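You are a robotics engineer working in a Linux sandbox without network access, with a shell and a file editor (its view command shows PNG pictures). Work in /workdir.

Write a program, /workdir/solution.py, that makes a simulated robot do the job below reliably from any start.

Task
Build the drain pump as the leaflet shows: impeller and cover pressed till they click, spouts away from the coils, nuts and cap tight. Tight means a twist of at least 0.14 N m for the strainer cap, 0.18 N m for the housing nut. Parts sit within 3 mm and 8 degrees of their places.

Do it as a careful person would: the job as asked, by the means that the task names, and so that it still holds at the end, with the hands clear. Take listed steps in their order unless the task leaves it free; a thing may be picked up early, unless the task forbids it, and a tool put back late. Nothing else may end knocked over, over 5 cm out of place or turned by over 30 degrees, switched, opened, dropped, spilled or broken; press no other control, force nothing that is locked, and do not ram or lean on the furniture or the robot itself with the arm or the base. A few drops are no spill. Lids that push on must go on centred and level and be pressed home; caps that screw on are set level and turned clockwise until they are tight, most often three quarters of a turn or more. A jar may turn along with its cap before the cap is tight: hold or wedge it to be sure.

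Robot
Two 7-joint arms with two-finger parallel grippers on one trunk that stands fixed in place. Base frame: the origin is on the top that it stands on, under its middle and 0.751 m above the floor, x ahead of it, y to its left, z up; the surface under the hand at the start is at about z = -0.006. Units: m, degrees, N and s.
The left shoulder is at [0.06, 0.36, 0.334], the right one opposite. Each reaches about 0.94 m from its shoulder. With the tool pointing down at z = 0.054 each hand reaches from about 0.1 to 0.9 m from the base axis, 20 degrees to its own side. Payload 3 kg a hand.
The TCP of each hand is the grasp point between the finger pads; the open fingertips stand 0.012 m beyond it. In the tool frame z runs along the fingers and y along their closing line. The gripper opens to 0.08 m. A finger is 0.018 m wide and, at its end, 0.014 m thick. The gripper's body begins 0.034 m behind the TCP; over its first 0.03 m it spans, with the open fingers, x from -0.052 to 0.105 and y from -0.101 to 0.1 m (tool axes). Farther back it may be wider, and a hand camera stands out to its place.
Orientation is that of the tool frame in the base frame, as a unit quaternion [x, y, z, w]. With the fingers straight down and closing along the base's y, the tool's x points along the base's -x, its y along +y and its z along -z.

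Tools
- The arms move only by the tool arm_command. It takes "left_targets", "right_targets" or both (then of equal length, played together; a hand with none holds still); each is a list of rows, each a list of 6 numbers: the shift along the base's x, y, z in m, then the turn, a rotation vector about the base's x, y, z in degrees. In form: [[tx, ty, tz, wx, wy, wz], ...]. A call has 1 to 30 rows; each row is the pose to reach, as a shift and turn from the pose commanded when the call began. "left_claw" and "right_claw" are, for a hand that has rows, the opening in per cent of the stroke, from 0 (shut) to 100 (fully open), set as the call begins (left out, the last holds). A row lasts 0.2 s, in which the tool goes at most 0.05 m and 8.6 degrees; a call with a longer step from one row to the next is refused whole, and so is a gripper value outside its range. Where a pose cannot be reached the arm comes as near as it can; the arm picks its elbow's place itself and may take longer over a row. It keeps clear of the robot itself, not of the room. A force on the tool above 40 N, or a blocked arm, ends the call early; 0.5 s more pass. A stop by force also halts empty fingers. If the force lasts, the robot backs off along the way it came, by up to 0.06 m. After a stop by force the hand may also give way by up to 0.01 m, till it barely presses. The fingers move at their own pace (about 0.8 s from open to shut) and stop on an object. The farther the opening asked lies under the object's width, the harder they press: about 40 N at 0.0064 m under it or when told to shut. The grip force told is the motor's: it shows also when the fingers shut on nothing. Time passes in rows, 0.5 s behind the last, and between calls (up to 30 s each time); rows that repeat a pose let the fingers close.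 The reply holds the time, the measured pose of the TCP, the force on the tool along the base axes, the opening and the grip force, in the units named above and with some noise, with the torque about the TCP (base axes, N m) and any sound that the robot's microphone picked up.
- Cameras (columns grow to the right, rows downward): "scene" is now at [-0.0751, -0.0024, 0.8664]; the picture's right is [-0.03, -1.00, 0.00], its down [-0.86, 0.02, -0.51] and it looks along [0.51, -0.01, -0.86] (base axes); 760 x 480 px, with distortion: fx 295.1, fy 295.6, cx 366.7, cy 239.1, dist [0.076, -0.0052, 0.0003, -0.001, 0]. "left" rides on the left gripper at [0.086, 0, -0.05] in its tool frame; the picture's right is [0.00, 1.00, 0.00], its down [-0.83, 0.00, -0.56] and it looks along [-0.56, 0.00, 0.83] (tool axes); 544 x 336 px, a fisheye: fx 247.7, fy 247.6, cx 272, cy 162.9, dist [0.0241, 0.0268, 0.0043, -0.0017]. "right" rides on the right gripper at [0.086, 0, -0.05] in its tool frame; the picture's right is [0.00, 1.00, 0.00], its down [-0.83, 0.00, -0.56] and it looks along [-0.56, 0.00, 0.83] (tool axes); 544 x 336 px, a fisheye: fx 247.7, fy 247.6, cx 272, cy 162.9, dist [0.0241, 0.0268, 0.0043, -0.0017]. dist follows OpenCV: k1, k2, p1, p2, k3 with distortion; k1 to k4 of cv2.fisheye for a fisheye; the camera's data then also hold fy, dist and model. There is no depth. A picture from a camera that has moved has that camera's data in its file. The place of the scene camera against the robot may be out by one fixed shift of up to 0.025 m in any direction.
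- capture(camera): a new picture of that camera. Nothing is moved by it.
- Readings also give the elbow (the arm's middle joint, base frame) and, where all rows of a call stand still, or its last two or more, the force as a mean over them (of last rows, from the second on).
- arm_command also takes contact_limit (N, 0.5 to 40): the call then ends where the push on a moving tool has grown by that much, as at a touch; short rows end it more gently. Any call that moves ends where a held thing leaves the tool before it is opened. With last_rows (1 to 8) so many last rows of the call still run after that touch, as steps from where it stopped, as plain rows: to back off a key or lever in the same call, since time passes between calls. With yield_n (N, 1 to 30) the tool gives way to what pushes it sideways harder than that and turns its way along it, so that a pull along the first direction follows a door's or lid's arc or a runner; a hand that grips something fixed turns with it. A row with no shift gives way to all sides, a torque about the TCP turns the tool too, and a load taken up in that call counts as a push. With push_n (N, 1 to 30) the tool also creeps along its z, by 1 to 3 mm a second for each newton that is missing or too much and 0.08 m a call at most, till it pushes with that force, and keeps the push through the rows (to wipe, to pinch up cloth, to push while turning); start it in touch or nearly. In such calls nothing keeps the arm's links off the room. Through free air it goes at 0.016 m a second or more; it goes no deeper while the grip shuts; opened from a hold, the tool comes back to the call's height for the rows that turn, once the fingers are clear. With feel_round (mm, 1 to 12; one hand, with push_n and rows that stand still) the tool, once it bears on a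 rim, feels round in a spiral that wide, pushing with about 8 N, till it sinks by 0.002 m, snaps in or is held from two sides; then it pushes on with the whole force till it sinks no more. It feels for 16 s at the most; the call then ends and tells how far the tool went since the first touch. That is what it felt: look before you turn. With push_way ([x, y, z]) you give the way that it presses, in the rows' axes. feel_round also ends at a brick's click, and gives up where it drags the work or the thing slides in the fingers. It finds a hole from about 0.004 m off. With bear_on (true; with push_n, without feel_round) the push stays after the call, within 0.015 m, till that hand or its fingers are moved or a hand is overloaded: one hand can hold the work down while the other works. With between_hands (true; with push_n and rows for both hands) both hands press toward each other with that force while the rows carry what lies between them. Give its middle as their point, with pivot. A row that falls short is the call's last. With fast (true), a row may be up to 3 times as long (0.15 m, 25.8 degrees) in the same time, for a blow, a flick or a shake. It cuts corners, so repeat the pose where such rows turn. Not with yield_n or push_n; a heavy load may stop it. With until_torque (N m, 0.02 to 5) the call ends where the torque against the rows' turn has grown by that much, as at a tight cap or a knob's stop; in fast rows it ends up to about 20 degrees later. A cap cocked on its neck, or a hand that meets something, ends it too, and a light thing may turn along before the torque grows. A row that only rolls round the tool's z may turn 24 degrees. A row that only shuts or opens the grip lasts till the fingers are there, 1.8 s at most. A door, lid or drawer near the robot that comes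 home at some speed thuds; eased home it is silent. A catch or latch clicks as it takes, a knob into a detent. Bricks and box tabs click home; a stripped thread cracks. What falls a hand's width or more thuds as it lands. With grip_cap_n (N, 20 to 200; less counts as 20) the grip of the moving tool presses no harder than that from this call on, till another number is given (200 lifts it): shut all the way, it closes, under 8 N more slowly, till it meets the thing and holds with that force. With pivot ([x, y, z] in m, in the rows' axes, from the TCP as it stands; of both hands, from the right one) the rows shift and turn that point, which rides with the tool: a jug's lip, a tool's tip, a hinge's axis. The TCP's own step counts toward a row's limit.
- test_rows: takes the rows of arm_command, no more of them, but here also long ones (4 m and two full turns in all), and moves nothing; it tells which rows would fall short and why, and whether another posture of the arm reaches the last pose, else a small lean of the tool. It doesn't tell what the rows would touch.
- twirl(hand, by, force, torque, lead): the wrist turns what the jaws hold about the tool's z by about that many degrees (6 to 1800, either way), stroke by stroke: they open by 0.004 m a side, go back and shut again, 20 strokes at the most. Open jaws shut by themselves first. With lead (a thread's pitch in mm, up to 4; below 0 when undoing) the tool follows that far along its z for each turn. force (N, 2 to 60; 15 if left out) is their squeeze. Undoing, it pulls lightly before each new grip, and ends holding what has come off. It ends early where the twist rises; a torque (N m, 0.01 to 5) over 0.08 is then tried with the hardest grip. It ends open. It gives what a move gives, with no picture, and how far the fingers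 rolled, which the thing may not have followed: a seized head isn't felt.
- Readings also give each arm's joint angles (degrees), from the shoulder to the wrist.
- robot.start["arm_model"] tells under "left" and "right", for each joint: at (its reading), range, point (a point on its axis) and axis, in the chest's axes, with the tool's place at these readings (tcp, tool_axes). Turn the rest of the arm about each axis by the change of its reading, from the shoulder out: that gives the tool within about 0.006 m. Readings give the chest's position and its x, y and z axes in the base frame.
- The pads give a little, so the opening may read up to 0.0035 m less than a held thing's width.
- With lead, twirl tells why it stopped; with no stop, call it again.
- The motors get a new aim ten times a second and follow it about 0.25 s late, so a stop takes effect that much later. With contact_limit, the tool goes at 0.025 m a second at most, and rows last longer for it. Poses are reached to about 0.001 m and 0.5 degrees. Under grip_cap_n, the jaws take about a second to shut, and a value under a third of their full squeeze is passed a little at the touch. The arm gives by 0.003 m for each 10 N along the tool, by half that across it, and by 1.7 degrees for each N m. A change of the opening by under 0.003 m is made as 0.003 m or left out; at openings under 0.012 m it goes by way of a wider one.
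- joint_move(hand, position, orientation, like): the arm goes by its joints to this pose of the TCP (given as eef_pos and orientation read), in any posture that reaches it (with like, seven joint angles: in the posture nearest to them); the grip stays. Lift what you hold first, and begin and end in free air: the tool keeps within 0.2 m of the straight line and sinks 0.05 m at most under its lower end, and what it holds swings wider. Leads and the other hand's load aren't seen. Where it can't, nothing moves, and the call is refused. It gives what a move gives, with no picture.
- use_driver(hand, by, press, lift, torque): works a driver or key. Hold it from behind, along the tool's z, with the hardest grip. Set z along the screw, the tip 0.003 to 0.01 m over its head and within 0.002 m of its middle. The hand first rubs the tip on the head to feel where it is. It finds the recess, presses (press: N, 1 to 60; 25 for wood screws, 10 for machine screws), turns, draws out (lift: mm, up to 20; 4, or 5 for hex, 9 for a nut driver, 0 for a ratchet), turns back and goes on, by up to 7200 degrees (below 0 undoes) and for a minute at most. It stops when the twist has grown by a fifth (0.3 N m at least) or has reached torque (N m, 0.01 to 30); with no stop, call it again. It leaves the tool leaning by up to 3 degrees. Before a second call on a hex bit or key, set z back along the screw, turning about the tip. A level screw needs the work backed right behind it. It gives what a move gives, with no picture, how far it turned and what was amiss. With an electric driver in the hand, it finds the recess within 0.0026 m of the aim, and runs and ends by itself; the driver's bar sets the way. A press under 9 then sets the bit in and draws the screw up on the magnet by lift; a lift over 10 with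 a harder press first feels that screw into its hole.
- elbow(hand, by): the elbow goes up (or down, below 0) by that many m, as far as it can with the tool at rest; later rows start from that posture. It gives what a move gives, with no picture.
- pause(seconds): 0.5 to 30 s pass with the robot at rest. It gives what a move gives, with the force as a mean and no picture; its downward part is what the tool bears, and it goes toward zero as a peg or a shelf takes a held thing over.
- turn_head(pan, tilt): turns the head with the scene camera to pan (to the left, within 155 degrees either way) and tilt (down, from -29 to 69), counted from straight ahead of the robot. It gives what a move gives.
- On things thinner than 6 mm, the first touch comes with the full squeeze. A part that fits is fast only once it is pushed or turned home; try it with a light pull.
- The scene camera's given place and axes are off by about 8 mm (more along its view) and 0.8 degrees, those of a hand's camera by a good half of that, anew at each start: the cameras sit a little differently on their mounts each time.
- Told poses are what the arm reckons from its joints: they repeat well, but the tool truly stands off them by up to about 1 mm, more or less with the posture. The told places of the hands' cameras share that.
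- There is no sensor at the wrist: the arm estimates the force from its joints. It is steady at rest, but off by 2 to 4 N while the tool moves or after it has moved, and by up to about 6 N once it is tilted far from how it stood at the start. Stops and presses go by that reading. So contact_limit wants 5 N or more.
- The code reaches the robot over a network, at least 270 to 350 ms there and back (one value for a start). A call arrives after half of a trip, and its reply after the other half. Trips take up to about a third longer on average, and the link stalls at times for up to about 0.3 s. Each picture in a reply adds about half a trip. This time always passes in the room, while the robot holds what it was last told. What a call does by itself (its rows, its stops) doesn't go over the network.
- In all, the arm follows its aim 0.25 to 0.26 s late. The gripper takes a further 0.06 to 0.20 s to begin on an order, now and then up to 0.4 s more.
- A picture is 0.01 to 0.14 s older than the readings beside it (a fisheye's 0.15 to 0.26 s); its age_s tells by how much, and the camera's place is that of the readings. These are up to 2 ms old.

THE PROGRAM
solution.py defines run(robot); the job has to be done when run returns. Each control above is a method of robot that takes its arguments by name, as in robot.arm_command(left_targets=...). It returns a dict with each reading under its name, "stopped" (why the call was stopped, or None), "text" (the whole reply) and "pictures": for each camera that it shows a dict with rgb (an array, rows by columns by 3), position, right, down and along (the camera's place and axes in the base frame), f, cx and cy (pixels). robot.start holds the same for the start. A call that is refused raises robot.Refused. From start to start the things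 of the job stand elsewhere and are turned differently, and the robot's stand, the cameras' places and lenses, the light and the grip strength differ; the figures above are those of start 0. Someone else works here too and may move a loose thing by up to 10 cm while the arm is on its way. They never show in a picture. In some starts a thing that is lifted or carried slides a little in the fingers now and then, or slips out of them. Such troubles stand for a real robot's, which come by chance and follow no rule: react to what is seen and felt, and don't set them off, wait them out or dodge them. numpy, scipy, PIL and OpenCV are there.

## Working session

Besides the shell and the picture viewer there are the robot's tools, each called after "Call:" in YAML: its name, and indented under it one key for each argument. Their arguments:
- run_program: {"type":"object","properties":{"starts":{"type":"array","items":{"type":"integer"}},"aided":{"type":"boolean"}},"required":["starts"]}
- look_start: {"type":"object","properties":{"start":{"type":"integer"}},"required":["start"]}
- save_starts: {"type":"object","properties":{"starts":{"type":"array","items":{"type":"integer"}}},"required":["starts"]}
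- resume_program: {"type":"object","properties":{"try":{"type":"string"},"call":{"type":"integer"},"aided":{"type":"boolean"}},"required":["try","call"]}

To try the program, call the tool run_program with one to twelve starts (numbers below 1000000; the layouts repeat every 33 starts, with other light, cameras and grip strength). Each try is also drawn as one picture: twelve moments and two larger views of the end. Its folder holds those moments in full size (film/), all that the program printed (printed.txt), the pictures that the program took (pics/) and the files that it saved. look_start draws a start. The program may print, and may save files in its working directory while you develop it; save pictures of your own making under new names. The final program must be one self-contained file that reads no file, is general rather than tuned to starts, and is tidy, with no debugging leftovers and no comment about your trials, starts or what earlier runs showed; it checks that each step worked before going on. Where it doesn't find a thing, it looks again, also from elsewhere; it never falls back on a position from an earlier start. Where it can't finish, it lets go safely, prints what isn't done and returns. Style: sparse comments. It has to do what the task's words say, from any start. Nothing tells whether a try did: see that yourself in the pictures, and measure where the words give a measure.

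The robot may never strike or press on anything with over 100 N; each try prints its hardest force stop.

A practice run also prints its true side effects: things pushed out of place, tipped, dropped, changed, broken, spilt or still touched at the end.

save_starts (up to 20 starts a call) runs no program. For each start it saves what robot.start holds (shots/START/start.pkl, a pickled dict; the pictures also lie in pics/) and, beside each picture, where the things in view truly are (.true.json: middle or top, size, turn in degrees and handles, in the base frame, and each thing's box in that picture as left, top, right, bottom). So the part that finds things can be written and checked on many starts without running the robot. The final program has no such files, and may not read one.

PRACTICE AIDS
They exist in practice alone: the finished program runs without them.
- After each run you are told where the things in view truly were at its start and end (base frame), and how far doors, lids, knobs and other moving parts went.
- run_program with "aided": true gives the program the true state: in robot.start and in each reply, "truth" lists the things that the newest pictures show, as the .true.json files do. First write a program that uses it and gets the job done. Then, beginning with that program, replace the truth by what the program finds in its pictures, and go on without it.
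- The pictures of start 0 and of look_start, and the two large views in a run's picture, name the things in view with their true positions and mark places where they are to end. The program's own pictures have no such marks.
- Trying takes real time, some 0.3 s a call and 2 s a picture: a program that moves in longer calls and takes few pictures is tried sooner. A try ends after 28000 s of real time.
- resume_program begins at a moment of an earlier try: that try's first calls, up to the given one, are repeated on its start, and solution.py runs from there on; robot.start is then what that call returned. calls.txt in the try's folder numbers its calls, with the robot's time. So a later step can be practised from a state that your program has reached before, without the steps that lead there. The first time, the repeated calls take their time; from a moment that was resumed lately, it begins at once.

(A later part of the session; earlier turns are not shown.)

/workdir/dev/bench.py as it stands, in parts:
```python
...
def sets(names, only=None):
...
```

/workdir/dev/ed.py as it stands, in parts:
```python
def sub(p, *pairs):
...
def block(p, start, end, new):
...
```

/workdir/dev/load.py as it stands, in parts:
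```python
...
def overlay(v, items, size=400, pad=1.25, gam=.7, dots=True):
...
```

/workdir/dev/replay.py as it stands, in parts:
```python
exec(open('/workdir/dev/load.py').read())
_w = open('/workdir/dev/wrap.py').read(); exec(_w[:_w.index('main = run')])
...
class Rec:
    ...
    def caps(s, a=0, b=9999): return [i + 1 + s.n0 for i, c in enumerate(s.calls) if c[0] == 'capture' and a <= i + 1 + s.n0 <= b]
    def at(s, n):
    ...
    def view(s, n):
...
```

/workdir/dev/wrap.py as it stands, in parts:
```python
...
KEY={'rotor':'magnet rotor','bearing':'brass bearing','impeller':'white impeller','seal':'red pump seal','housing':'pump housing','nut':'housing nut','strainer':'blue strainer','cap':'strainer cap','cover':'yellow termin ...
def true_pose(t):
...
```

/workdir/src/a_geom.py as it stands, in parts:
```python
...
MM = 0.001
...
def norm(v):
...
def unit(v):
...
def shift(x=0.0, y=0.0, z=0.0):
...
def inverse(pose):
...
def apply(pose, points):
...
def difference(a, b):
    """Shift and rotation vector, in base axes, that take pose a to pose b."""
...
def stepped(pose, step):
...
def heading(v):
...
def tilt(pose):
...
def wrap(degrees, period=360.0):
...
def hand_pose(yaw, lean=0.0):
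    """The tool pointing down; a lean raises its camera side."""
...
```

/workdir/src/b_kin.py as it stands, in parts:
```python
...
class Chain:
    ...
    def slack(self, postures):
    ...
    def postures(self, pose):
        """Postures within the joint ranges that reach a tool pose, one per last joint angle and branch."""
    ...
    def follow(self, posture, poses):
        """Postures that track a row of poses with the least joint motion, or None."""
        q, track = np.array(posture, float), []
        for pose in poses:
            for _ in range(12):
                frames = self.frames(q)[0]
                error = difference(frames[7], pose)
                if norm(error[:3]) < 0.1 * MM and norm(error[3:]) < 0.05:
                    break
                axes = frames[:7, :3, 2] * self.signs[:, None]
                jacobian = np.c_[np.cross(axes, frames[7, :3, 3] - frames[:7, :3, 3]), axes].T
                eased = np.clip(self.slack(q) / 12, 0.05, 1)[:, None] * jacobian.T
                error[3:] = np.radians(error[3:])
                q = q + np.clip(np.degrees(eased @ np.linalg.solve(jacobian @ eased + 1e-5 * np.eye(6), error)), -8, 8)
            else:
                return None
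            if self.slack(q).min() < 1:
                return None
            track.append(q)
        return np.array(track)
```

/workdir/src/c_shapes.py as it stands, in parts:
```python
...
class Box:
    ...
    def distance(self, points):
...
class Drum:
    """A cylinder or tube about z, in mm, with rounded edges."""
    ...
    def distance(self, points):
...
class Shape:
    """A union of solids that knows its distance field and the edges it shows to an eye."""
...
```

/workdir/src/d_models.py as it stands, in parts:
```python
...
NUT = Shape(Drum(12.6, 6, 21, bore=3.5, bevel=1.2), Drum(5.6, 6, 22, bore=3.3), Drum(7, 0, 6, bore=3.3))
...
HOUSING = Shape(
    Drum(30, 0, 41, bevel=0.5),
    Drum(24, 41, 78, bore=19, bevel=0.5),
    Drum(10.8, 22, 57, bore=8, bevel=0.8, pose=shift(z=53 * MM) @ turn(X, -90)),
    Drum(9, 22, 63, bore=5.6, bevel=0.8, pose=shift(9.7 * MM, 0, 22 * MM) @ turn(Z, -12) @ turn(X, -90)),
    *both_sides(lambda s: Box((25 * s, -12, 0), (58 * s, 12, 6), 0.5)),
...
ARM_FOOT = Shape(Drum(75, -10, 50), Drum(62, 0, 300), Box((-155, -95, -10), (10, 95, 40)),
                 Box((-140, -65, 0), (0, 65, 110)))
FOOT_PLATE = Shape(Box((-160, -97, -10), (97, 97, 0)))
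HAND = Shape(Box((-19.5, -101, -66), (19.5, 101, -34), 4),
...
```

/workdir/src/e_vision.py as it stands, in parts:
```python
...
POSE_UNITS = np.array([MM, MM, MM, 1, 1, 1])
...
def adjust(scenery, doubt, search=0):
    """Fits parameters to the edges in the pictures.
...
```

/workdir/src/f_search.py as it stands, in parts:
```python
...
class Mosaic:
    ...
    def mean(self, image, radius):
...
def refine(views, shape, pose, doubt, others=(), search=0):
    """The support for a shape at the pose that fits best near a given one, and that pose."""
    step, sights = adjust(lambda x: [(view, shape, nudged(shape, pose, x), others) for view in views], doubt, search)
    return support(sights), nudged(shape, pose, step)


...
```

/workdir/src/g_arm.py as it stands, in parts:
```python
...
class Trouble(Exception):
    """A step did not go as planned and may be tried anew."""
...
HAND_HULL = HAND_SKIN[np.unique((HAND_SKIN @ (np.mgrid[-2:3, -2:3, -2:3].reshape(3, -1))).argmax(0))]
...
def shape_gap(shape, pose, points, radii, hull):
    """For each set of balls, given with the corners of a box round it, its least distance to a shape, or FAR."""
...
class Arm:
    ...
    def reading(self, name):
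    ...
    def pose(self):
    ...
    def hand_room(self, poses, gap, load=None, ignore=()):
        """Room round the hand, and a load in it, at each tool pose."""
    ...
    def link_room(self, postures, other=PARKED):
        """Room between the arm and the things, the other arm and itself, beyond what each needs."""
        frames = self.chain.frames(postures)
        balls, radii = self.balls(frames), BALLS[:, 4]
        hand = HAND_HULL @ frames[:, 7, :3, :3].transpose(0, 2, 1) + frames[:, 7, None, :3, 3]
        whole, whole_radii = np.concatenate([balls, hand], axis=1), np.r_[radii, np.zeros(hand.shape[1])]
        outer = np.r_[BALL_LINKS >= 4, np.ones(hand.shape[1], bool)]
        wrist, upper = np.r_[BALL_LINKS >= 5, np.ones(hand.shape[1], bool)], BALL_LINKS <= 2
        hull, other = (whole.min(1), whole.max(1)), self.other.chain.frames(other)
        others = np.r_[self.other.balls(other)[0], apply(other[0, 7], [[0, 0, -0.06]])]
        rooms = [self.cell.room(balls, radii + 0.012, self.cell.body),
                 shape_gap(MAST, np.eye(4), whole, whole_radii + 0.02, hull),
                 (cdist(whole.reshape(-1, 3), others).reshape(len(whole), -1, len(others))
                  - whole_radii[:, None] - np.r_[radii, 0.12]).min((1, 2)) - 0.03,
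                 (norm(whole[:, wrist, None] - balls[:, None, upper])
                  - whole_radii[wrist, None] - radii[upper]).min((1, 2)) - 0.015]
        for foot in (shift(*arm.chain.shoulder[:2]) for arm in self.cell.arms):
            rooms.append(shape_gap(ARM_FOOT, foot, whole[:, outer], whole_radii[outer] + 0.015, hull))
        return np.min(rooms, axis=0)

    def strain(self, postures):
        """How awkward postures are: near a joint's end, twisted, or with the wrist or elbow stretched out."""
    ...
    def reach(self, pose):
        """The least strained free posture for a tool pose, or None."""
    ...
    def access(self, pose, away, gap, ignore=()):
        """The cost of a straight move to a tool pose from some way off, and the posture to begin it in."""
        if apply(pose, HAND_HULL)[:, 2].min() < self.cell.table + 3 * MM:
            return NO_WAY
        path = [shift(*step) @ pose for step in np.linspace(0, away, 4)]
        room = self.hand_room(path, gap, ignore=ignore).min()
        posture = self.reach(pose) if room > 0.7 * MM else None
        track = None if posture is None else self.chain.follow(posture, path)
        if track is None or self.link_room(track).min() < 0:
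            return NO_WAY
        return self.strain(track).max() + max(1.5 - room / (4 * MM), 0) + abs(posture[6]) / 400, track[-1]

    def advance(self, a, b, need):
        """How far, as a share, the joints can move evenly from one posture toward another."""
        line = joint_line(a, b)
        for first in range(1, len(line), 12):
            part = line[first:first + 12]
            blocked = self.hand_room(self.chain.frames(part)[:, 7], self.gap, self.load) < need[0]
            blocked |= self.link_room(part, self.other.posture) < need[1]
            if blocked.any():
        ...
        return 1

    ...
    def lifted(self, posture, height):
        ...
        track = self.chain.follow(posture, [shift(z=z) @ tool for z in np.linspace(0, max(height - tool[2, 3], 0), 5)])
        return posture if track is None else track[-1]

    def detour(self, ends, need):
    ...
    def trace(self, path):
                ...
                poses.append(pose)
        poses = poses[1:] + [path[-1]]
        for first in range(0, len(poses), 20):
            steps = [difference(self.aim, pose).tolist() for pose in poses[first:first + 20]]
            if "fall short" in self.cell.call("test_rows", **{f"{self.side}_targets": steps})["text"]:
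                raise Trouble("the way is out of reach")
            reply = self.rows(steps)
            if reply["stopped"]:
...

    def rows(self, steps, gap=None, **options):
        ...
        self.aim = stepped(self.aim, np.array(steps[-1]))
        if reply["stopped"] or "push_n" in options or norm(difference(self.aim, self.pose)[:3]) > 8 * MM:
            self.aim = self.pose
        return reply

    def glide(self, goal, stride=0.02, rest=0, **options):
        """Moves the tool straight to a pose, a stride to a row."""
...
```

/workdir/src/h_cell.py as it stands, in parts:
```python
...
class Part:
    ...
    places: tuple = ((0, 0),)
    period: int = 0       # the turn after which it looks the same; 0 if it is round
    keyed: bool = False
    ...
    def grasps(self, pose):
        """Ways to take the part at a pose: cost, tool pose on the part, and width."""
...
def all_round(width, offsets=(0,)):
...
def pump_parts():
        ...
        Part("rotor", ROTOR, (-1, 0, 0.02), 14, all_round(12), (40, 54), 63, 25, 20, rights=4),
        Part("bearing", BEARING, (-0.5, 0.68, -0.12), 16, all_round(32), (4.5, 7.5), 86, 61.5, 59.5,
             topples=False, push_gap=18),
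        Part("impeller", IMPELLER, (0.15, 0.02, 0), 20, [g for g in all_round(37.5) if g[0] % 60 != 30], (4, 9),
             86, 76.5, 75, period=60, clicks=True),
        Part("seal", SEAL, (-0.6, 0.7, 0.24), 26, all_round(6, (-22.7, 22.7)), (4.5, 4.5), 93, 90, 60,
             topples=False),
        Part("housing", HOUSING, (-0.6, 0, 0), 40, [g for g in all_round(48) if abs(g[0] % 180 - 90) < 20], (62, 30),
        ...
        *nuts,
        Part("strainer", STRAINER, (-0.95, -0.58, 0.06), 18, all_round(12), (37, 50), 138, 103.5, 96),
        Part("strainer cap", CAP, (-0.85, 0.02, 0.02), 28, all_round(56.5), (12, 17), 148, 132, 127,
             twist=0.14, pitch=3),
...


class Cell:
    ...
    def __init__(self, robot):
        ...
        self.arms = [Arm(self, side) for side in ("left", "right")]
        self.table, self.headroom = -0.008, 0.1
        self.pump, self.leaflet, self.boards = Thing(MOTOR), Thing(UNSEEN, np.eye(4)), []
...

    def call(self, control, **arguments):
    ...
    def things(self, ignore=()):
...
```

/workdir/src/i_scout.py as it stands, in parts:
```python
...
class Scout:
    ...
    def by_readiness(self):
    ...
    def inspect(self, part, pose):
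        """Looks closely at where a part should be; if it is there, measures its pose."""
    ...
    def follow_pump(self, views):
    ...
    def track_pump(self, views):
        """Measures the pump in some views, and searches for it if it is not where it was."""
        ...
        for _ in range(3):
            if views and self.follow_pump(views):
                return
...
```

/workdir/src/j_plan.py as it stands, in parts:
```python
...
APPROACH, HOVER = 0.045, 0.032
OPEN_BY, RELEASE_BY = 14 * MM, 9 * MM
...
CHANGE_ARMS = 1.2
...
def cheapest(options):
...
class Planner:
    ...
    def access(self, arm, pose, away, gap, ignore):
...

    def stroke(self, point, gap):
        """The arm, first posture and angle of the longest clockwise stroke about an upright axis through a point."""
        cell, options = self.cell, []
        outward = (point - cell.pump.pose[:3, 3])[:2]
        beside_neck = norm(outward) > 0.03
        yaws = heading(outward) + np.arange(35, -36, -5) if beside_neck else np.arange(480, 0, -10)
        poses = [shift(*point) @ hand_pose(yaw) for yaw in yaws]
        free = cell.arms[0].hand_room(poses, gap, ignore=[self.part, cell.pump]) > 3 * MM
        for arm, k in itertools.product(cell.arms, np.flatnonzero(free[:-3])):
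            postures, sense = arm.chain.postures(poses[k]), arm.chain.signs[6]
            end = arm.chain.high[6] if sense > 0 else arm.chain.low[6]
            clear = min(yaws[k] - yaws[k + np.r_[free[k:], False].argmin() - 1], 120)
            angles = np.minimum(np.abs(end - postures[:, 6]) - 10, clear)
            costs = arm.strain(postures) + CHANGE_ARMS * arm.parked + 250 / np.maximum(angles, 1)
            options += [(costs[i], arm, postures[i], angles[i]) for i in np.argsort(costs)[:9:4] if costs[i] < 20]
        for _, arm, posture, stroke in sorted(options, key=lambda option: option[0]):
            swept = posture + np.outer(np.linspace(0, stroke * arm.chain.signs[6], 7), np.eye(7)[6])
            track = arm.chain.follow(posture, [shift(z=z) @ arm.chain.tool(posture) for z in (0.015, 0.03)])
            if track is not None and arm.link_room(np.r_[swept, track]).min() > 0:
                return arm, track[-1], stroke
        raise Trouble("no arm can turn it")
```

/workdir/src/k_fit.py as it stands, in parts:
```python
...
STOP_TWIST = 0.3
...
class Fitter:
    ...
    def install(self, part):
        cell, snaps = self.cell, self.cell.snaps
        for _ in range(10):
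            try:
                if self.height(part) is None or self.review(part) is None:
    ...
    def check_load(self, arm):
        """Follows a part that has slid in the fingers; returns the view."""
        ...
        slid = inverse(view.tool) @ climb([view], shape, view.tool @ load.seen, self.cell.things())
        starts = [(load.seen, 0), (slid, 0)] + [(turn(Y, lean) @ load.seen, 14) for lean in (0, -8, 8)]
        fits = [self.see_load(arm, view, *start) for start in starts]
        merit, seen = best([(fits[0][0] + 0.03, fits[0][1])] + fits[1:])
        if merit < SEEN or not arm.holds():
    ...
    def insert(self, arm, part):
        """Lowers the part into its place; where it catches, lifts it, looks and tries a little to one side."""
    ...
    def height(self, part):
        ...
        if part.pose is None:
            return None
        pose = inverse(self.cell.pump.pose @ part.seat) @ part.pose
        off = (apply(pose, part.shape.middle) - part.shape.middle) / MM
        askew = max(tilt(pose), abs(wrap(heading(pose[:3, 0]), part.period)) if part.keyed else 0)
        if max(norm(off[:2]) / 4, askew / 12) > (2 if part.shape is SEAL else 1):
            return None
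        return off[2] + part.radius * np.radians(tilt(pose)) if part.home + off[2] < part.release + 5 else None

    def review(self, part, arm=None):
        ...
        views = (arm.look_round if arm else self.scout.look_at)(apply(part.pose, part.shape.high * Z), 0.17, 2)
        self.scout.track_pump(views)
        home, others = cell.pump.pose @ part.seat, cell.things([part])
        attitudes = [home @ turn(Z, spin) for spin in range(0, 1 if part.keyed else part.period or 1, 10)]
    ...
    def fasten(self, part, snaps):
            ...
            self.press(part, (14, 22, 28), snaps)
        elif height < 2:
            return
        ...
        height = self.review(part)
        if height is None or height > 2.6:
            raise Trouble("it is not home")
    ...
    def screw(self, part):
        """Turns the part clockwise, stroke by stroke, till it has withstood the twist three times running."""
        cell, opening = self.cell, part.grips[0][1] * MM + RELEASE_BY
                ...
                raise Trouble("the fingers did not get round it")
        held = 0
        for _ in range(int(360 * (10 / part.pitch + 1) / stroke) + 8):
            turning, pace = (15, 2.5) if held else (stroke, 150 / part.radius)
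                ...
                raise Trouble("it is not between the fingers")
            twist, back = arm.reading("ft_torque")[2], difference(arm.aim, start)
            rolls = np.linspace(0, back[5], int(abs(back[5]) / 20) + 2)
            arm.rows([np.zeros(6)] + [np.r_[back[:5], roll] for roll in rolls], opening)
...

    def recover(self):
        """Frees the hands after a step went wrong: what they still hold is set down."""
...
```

```bash
cd /workdir; grep -h "out of reach, appr" runs/030*/log.txt | wc -l; grep -c "out of reach, appr" runs/030*/log.txt | paste -sd' '; python3 - <<'F'
import sys; sys.path.insert(0,'/workdir/dev')
from ed import *
sub('/workdir/src/d_models.py', "FOOT_PLATE = ", "ARM_FOOT_GUARD = Shape(*ARM_FOOT.solids, Drum(92, -100, 175, bevel=35))\nFOOT_PLATE = ")
sub('/workdir/src/b_kin.py',
 '"""Postures that track a row of poses with the least joint motion, or None."""', '"""Postures that track a row of poses with the least joint motion, as far as that is possible."""',
 """            else:
                return None
            if self.slack(q).min() < 1:
                return None
            track.append(q)
        return np.array(track)
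""", """            else:
                break
            if self.slack(q).min() < 1:
                break
            track.append(q)
        return np.reshape(track, (-1, 7))
""")
g = '/workdir/src/g_arm.py'
sub(g, "shape_gap(ARM_FOOT, foot,", "shape_gap(ARM_FOOT_GUARD, foot,", "        return np.min(rooms, axis=0)\n", "        return np.min(rooms, axis=0) - self.cell.caution\n",
 """        room = self.hand_room(path, gap, ignore=ignore).min()
        posture = self.reach(pose) if room > 0.7 * MM else None
        track = None if posture is None else self.chain.follow(posture, path)
        if track is None or self.link_room(track).min() < 0:
""", """        room, reserve = self.hand_room(path, gap, ignore=ignore).min(), 0 if self.load else 1.5 * MM
        posture = self.reach(pose) if room > reserve - 0.7 * MM else None
        track = [] if posture is None else self.chain.follow(posture, path)
        if len(track) < len(path) or self.link_room(track).min() < reserve:
""",
 "        return posture if track is None else track[-1]\n", "        return track[-1] if len(track) else posture\n",
 "        poses = poses[1:] + [path[-1]]\n", "        poses.append(path[-1])\n",
 """                raise Trouble("the way is out of reach")
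""", """                self.balk()
""",
 """        if reply["stopped"] or "push_n" in options or norm(difference(self.aim, self.pose)[:3]) > 8 * MM:
            self.aim = self.pose
        return reply
""", """        short = "out of reach" in reply["text"] and norm(difference(self.aim, self.pose) / POSE_UNITS) > 2
        if short or reply["stopped"] or "push_n" in options:
            self.aim = self.pose
        if short:
            self.balk()
        return reply

    def balk(self):
        self.cell.caution = min(self.cell.caution + 4 * MM, 16 * MM)
        raise Trouble("the arm cannot go that way")
""",
 """    def advance(self, a, b, need):""", '''    def span(self, posture, poses):
        """How many of a row of tool poses the arm can pass through freely."""
        track = self.chain.follow(posture, poses)
        free = (self.link_room(track) > 0) & (self.chain.slack(track)[:, 6] > 8) if len(track) else []
        return int(np.argmin(np.r_[free, False]))

    def advance(self, a, b, need):''')
h = '/workdir/src/h_cell.py'
sub(h, "self.table, self.headroom = -0.008, 0.1", "self.table, self.headroom, self.caution = -0.008, 0.1, 0.0",
 "86, 61.5, 59.5,", "86, 61.5, 60,", "[g for g in all_round(37.5) if g[0] % 60 != 30], (4, 9),\n             86, 76.5, 75,", "all_round(35)[::4], (4, 9), 86, 76.5, 74,\n            ",
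 "138, 103.5, 96)", "138, 104, 101, slack=4)", "148, 132, 127,", "148, 132, 125.5,", "93, 90, 60,\n             topples=False)", "93, 90, 60,\n             topples=False, slack=3.2)",
 "    period: int = 0 ", "    slack: float = 1.9    # how high its rim may seem to stand when it is home\n    period: int = 0 ")
block('/workdir/src/j_plan.py', "    def stroke(self", None, '''    def stroke(self, point, gap):
        """The arm, first posture and angle of the best clockwise stroke about an upright axis through a point."""
        found = np.inf, None, None, None
        for lean in (0, 7, -10, 18):
            poses = [shift(*point) @ hand_pose(yaw, lean) for yaw in range(480, 0, -5)]
            free = self.cell.arms[0].hand_room(poses, gap, ignore=[self.part]) > 4 * MM
            counts = {k: min(np.r_[free[k:], False].argmin(), 25) for k in np.flatnonzero(free[:72])}
            for k, arm in itertools.product(sorted(counts, key=counts.get, reverse=True), self.scout.by_readiness()):
                cost = abs(lean) / 5 + CHANGE_ARMS * arm.parked
                if counts[k] > 3 and cost + 1.5 + 50 / (counts[k] - 1) < found[0]:
                    effort, posture = arm.access(poses[k], 0.03 * Z, gap, [self.part])
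                    steps = 0 if posture is None else arm.span(posture, poses[k:k + counts[k]]) - 1
                    if steps > 2:
                        found = cheapest([found, (cost + effort + 50 / steps, arm, posture, 5 * steps)])
        if found[1] is None:
            raise Trouble("no arm can turn it")
        return found[1:]


''')
k = '/workdir/src/k_fit.py'
sub(k, "        cell, snaps = self.cell, self.cell.snaps\n", "        cell, snaps = self.cell, self.cell.snaps\n        cell.caution = 0.0\n",
 "elif height < 2:", "elif height < part.slack:", "height > 2.6:", "height > part.slack + (0 if part.twist or part.clicks else 0.5):",
 """        starts = [(load.seen, 0), (slid, 0)] +""", """        slid = stepped(load.seen, difference(load.seen, slid) * (1, 0, 1, 0, 1, load.part.by_eye))
        starts = [(load.seen, 0), (slid, 0)] +""",
 "(fits[0][0] + 0.03, fits[0][1])", "(fits[0][0] + 0.05, fits[0][1])",
 "        self.scout.track_pump(views)\n        home", "        if not views:\n            raise Trouble(\"it cannot be seen\")\n        self.scout.track_pump(views)\n        home",
 "till it has withstood the twist three times running", "till the twist stops stroke after stroke")
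block(k, "        held = 0\n", "    def recover", '''        most, stops, stiff = 20 if tilt(start) > 179 else 8, [], False
        for _ in range(int(360 * (9 / part.pitch + 1) / stroke) + 20):
            turning, pace = (15, 2.5) if stiff else (stroke, min(150 / part.radius, most))
            step = np.array([0, 0, -part.pitch * MM * turning / 360, 0, 0, -turning])
            reply = arm.rows(np.outer(np.linspace(0, 1, int(turning / pace) + 2), step), 0, until_torque=STOP_TWIST)
            if arm.gap < opening - 0.015:
                raise Trouble("it is not between the fingers")
            twist, back = arm.reading("ft_torque")[2], difference(arm.aim, start)
            turned = wrap(heading(arm.aim[:3, 1]) - heading(start[:3, 1]))
            rolls = [stepped(start, np.r_[np.zeros(5), a]) for a in np.linspace(turned, 0, int(abs(turned) / most) + 2)]
            arm.rows([np.zeros(6)] + [difference(arm.aim, pose) for pose in rolls], opening)
            stops.append("torque" in (reply["stopped"] or ""))
            stiff = stops[-1] or twist - arm.reading("ft_torque")[2] > part.twist + 0.1
            if sum(stops[-5:]) == 4:
                arm.glide(above, 0.01)
                return
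        raise Trouble("it did not get tight")

''')
sub(k, "twist, back = arm.reading(\"ft_torque\")[2], difference(arm.aim, start)\n            turned = wrap(", "twist, turned = arm.reading(\"ft_torque\")[2], wrap(")
sub('/workdir/src/f_search.py', '''    step, sights = adjust(lambda x: [(view, shape, nudged''', '''    if not views:
        return 0, pose
    step, sights = adjust(lambda x: [(view, shape, nudged''')
sub('/workdir/src/i_scout.py', "if views and self.follow_pump(views):", "if self.follow_pump(views):")
F
cat > dev/loadbench.py <<'F'
exec(open('/workdir/dev/replay.py').read())
for nm in sys.argv[1:]:
    R = Rec(nm); E = []; prev = None
    for n in R.caps():
        st = R.call(n)[3]; k = int(R.call(n)[1]['camera'] == 'right')
        if not st['loads'][k]: prev = None; continue
        R.at(n); a = R.arm; v = R.view(n); l = a.load; a.look = lambda: v
        if prev is not None: l.pose, l.seen = prev
        ts = [t for t in R.call(n)[2]['truth'] if t['name'] == KEY[l.part.name.split()[-1]]]
        mid = [0, .017, .039] if l.part.shape is HOUSING else l.part.shape.middle
        if not ts: continue
        err = lambda pose: min(norm(apply(v.tool @ pose, mid) - t['centre']) for t in ts) / MM
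        fits = []; sl = R.F.see_load
        def spy(*a): fits.append(sl(*a)); return fits[-1]
        R.F.see_load = spy; e0 = err(l.pose)
        try: R.F.check_load(a)
        except Trouble as e: print(nm, n, l.part.name, 'TROUBLE', e)
        e1 = err(l.pose); E.append(e1); prev = l.pose, l.seen
        if e0 > 2.5 or e1 > 2: print(nm, n, l.part.name[-8:], f'before {e0:.1f} after {e1:.1f} tilt {tilt(v.tool @ l.pose):.0f}/{ts[0]["tilt"]}', ' '.join(f'{m:.2f}/{err(p):.1f}' for m, p in fits))
    print(nm, len(E), f'{np.median(E):.1f}')
F
(python3 dev/loadbench.py 030_66 030_67 030_68 030_69 > /tmp/a.txt 2>&1 & python3 dev/loadbench.py 030_70 030_73 030_75 030_85 > /tmp/b.txt 2>&1; wait); cat /tmp/a.txt /tmp/b.txt
```

```text
8
runs/030_start66/log.txt:0 runs/030_start67/log.txt:0 runs/030_start68/log.txt:0 runs/030_start69/log.txt:0 runs/030_start70/log.txt:2 runs/030_start73/log.txt:0 runs/030_start75/log.txt:6 runs/030_start85/log.txt:0
030_66 9 0.9
030_67 242 seal before 2.2 after 2.2 tilt 0/0 0.76/1.7 0.75/2.1 0.76/1.6 0.74/1.2 0.74/2.0
030_67 447 sing nut before 0.7 after 3.3 tilt 8/0 0.53/3.2 0.59/5.8 0.53/3.2 0.46/1.1 0.59/5.2
030_67 450 sing nut before 3.9 after 3.9 tilt 9/0 0.58/5.3 0.36/11.0 0.58/5.4 0.54/3.2 0.40/6.7
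030_67 453 sing nut before 3.3 after 3.3 tilt 9/0 0.55/5.1 0.55/5.3 0.55/5.1 0.47/3.2 0.45/8.6
030_67 456 sing nut before 2.2 after 2.2 tilt 2/0 0.44/3.3 0.00/18.3 0.44/3.1 0.36/1.7 0.39/6.1
030_67 462 sing nut before 3.4 after 3.4 tilt 7/0 0.59/5.5 0.57/4.1 0.59/5.5 0.51/2.4 0.43/6.8
030_67 464 sing nut before 3.5 after 3.5 tilt 6/0 0.59/4.2 0.59/4.3 0.60/4.2 0.54/2.4 0.43/6.1
030_67 24 1.2
030_68 7 1.0
030_69 12 1.2
030_70 9 0.8
030_73 7 0.7
030_75 7 1.2
030_85 273 seal before 1.4 after 3.0 tilt 4/3 0.75/3.3 0.40/6.4 0.75/3.3 0.73/2.6 0.45/0.8
030_85 384 sing nut before 1.9 after 2.9 tilt 83/87 0.49/2.1 0.62/2.9 0.60/3.4 0.43/1.7 0.62/2.9
030_85 386 sing nut before 3.1 after 3.1 tilt 90/94 0.61/3.5 0.60/3.1 0.61/3.5 0.60/4.0 0.42/4.4
030_85 14 1.1
```

```bash
cd /workdir; (timeout 570 python3 dev/plan2.py 9 19 27 32 1 2 4 7 3 5 6 8 10 11 12 13 > /tmp/a.txt 2>&1 & timeout 570 python3 dev/plan2.py 14 15 16 17 18 20 21 22 23 24 25 26 28 29 30 31 0 > /tmp/b.txt 2>&1; wait); cat /tmp/a.txt /tmp/b.txt; head -30 dev/plan_test.py
```

```text
9: | nut_ L-42:5.8 | nut sr30/0.3 34
19: | nut_ L-66:9.3 sr55/0.3 | nut sr60/0.3 | str_ L-96:13.1>_ L-36:5.2 | cov L30:3.0> R30:4.3 46
27: | nut_ R-36:5.0> L6:1.7 sl30/0.3 42
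32: | nut_ !!!no arm can take it | nut sr55/0.3 61
1: | nut sl60/1.0 | nut sl60/0.3 40
2: | rot_ L-42:7.2 | nut sl60/0.9 | nut sr60/0.4 | cov L42:4.7 28
4: | nut sl60/0.5 | nut sr60/0.3 | str R-48:6.2 | cov_ !!!no arm can take it 71
7: | rot L42:5.4 | nut sl60/0.6 | nut sl60/0.8 28
3: | nut sr60/0.5 | nut R42:4.2> L6:1.7 sl60/0.3 43
5: | rot_ !!!no arm can take it | nut sl60/0.3 | nut R54:5.7 sr60/0.4 82
6: | nut sl60/0.5 | nut sr60/0.3 28
8: | rot_ R138:10.2>_ R-48:6.6> L12:2.4 | nut L30:7.1 sl60/0.3 | nut sr60/0.3 | cov R-12:2.9> L36:3.9 55
14: | rot_ R108:11.0>_ L-54:8.4> L6:2.1 | nut R36:5.3 sl60/0.3 49
15: | nut sl60/0.4 | nut sr60/0.3 | cov R36:4.8 26
16: | nut sl60/0.4 | nut R-18:5.4 sl60/0.3 43
17: | nut sr60/0.3 | nut sr60/0.4 33
18: | nut sl60/0.4 | nut sr60/0.3 | cov_ !!!no arm can take it 62
20: | nut sl60/0.4 | nut sl60/0.3 29
21: | rot_ !!!no arm can take it | nut sr60/0.3 | nut sr60/0.4 78
22: | rot_ R72:10.2> R18:2.7 | nut sl60/0.4 | nut sl60/0.3 | cov_ R-42:6.9 36
23: | nut sl60/0.4 | nut sr60/0.3 | cov R6:2.7> R30:4.4 36
24: | nut sr60/1.4 | nut R24:2.4> L6:1.6 sl60/0.3 50
25: | nut sl60/0.6 | nut sl60/0.7 | cov L12:2.3> R36:3.6 34
26: | nut sl45/0.4 | nut R54:6.9 sl15/0.3 36
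28: | rot ? | nut sl60/0.4 | nut sr60/0.3 | str R-36:5.1 27
exec(open('/workdir/dev/load.py').read()); exec(open('/workdir/dev/fake.py').read())
KEY={'rotor':'magnet rotor','bearing':'brass bearing','impeller':'white impeller','seal':'red pump seal','housing':'pump housing','nut':'housing nut','strainer':'blue strainer','cap':'strainer cap','cover':'yellow terminal cover'}
def full_truth(s):
    f=glob.glob(f'/workdir/runs/*_start{s+33}/survey.pkl')
    return pickle.load(open(f[-1],'rb'))['truth'] if f else truth(s)
def setup(s):
    st=pickle.load(open(f'/workdir/shots/{s}/start.pkl','rb')); T=full_truth(s); R=Fake(st)
    for h in R.ch: R.set(h,PARKED)
    F=Fitter(R); c=F.cell; c.readings.update(R.r); get=lambda n:[t for t in T if t['name']==n]
    c.pump.pose=true_pose(get('pump motor')[0]); c.table=c.pump.pose[2,3]; c.headroom=0
    c.leaflet=Thing(LEAFLET,true_pose(get('pump leaflet')[0])@shift(-.0955))
    c.boards=[Thing(SH[t['name']],placed(true_pose(t),np.r_[t['centre'][:2],c.table])) for t in T if 'board' in t['name']]
    rng=np.random.default_rng(s)
    for p in c.loose:
        ts=get(KEY[p.name.split()[-1]]); k=int('second' in p.name)
        if len(ts)<=k: continue
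        t=ts[k]; A=turn(Z,t['yaw'])
        if t['tilt']>45: A=turn(Z,rng.uniform(0,360))@turn(Y,90)@turn(Z,90*p.keyed)
        elif t['tilt']>3 and c.boards:
            b=min(c.boards,key=lambda b:norm(b.pose[:3,3]-t['centre'])); l=apply(inverse(b.pose),t['centre']); i=np.argmax(abs(l[:2])-b.shape.high[:2]); o=b.pose[:3,i]*np.sign(l[i]); A=turn(np.cross(Z,o),t['tilt'])@A
        p.pose=F.scout.settled(p,placed(A,t['centre'])@shift(*-p.shape.middle))
    m=Mosaic.__new__(Mosaic); r,cc=np.mgrid[-0.06:0.7:m.STEP,-0.78:0.78:m.STEP]; m.points=np.stack([r,cc,0*r],-1); m.top=(abs(cc-c.pump.pose[1,3])<.6)&(r>-.03)
    m.seen=(apply(inverse(c.leaflet.pose),m.points)[...,0]<0)&(norm(m.points-c.pump.pose[:3,3])>.06); F.scout.mosaic=m
    return F,R
if __name__=='__main__':
  for s in map(int,sys.argv[1:]):
    F,R=setup(s); c=F.cell; out=f'{s}:'; t0=time.time()
    for p in list(c.loose):
        out+=' | '+p.name.split()[-1][:3]
        try:
```

```bash
cd /workdir; (timeout 570 python3 dev/plan2.py 029_35 029_37 029_38 029_41 029_42 029_46 > /tmp/a.txt 2>&1 & timeout 570 python3 dev/plan2.py 029_47 029_51 029_55 029_60 029_65 029_52 > /tmp/b.txt 2>&1; wait); cat /tmp/a.txt /tmp/b.txt | sed -E 's/ \| nut s[lr]60\/[0-9.]+//g'; python3 - <<'F'
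exec(open('/workdir/dev/replay.py').read())
ims=[]
for nm, n in (('030_67', 441), ('030_67', 447), ('030_67', 450), ('030_67', 456), ('030_85', 382), ('030_85', 384)):
    R = Rec(nm); n = R.caps(n)[0]; R.at(n); v = R.view(n); l = R.arm.load; T = v.tool @ l.pose if l else R.P['nut2' if '67' in nm else 'nut'].pose
    t = min([t for t in R.call(n)[2]['truth'] if 'nut' in t['name']], key=lambda t: norm(T[:3,3]-t['centre']))
    if t['tilt'] < 5: T = true_pose(t)
    ims += [np.vstack([overlay(v, [(NUT, T)], 210, 1.6), overlay(v, [(NUT, T)], 210, 1.6, dots=False)])]
cv2.imwrite('/workdir/v/a.png', np.hstack(ims)[..., ::-1]); print('ok')
F
```

```text
029_35: | rot_ L72:10.6> R6:2.1 | sea ? | cov L42:4.8 26
029_37: | str R-48:6.3 | cov_ L-42:6.8 30
029_38: | rot_ R138:6.7>_ L72:12.1> R6:2.4 | nut R54:5.7 sr60/0.4 48
029_41: | rot_ !!!no arm can take it | nut L30:7.1 sl60/0.3 | cov R-12:3.1> L36:3.9 91
029_42: | nut_ R-66:9.7 | nut sr30/0.3 37
029_46: | bea ? | nut_ L-96:12.8>_ R-42:6.1> L6:1.7 sl60/0.3 | cov !!!no arm can take it 59
029_47: | rot_ L-66:9.7>_ L-54:8.2> L6:2.1 | nut ? sr60/1.5 | nut R36:5.4 sl60/0.3 46
029_51: | cov R36:6.9 31
029_55: | rot_ L60:8.1> R18:2.7 | cov_ R78:13.9> R36:3.3 39
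029_60: | nut_ R-30:13.8> L6:1.7 sl30/0.3 41
029_65: | nut_ R126:7.9>_ R-36:5.3 sr55/0.3 | nut sr25/0.3 44
029_52: | nut_ !!!no arm can take it | nut sr55/0.3 | str_ L-96:13.1>_ L-36:5.2 | cov L30:2.9> R30:3.8 63
ok
```

View /workdir/v/a.png

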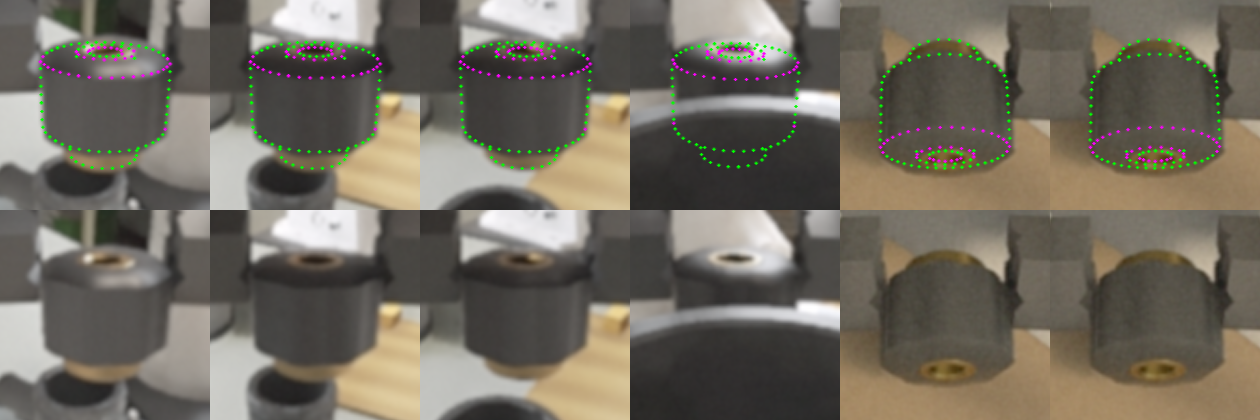

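```bash
cd /workdir; cat > dev/fitnut.py <<'F'
_n = __name__; __name__ = 'x'
exec(open('/workdir/dev/bench.py').read())
data = []
for nm, R, p, V, t in sets(['029_35', '029_38', '029_42', '029_46', '029_60', '029_65', '029_52'], ['nut']):
    R.F.scout.look_at = lambda *a, **k: V[:3]
    if R.F.scout.inspect(p, p.pose): data.append((V[:3], p.pose, R.c.things([p])))
for nm in ('030_66', '030_69', '030_70', '030_85', '030_67'):
    R = Rec(nm)
    for n in [n for n in R.caps() if any(l and 'nut' in l[0] for l in R.call(n)[3]['loads'])][:2]:
        R.at(n); v = R.view(n); v.in_hand = v.in_hand[:1]; data.append(([v], v.tool @ R.arm.load.pose, R.c.things()))
def make(r, lo, hi, bv, rc, bvc, rb, hb): return Shape(Drum(r, lo, hi, bore=3.5, bevel=bv), Drum(rb, 6, hb, bore=3.3), Drum(rc, 0, lo + 1, bore=3.3, bevel=bvc))
def score(x):
    s = make(*x); return np.mean([refine(V, s, T, (.7, .7, .7, 1, 1, 1), o)[0] for V, T, o in data])
x = np.array([12.6, 6, 20.5, 1.2, 8.8, .5, 5.6, 22]); b = score(x); print(len(data), b, score([12.6, 6, 21, 1.2, 7, 0, 5.6, 22]))
for st in (.7, .35):
    for i in range(8):
        for s in (1, -1):
            y = x.copy(); y[i] = max(y[i] + s * st, 0); v = score(y)
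            if v > b: x, b = y, v; break
    print(x, b, flush=True)
F
cat > dev/why.py <<'F'
_n = __name__; __name__ = 'x'
exec(open('/workdir/dev/bench.py').read())
import collections
def why(F, p):
    c = F.cell; print(p.name, p.pose[:3, 3] / MM, 'axis', p.pose[:3, 2], 'near:', [(type(t).__name__[0] + getattr(t, 'name', '')[-6:], round(t.shape.distance(apply(inverse(t.pose) @ p.pose, p.shape.points)).min() / MM)) for t in (*c.body, c.pump, *c.boards, *c.loose) if t.pose is not None and t is not p and t.shape.distance(apply(inverse(t.pose) @ p.pose, p.shape.points)).min() < .07])
    for a in c.arms:
        W = collections.defaultdict(list)
        for cost, g, w in p.grasps(p.pose):
            t = p.pose @ g; lean = round((180 - tilt(g)) * np.sign(g[2, 0] + 1e-6))
            if apply(t, HAND_HULL)[:, 2].min() < c.table + 3 * MM: r = 'table'
            elif a.hand_room(t, w + OPEN_BY)[0] < .8 * MM: r = 'hand' if a.hand_room(t, w + OPEN_BY, ignore=[p])[0] < .8 * MM else 'self'
            elif not len(a.chain.postures(t)): r = 'ik'
            elif a.strain(a.chain.postures(t)).min() > 8: r = 'strain'
            elif a.reach(t) is None: r = 'link'
            elif all(a.access(t, APPROACH * way, w + OPEN_BY)[1] is None for way in (Z, unit(Z - t[:3, 2]))): r = 'path'
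            else: r = 'OK'
            W[r].append(lean)
        print('  ', a.side, {k: len(v) for k, v in W.items()}, sorted(set(W['OK'])))
if _n == '__main__':
    for arg in sys.argv[1:]:
        nm, key = arg.split(':'); poses = {}
        for _, R, p, V, t in sets([nm]):
            R.F.scout.look_at = lambda *a, **k: V[:]; R.F.scout.inspect(p, p.pose); poses[p.name] = p.pose
        for p in list(R.c.loose):
            p.pose = poses.get(p.name)
        for p in list(R.c.loose):
            if p is R.P[key]: break
            R.c.loose.remove(p)
        why(R.F, R.P[key])
F
(timeout 560 python3 dev/fitnut.py > /tmp/a.txt 2>&1 & timeout 500 python3 dev/why.py 029_41:rotor 029_52:nut 029_46:cover > /tmp/b.txt 2>&1; wait); cat /tmp/a.txt /tmp/b.txt
```

```text
24 0.5798893252247875 0.6057397410398829
[13.3  5.3 20.5  1.9  8.1  0.   5.6 21.3] 0.6074193132836022
[12.95  4.95 20.85  1.55  8.45  0.35  5.6  21.65] 0.660002614915418
rotor [156.71 215.07   0.97] axis [-1.    0.05  0.  ] near: [('T', 49), ('T', 36), ('T', 15)]
   left {'table': 126, 'hand': 214, 'link': 1, 'strain': 1} []
   right {'table': 126, 'hand': 214, 'link': 2} []
first housing nut [ 167.96 -138.61    8.91] axis [-0.98 -0.19 -0.  ] near: [('T', 10), ('T', -3), ('Png nut', 60)]
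   left {'table': 107, 'hand': 235} []
   right {'table': 107, 'hand': 235} []
terminal cover [222.3  283.47  -0.25] axis [0.03 0.41 0.91] near: [('T', 55), ('T', 1)]
   left {'hand': 72, 'table': 46, 'strain': 22, 'link': 4} []
   right {'hand': 72, 'table': 46, 'link': 26} []
```

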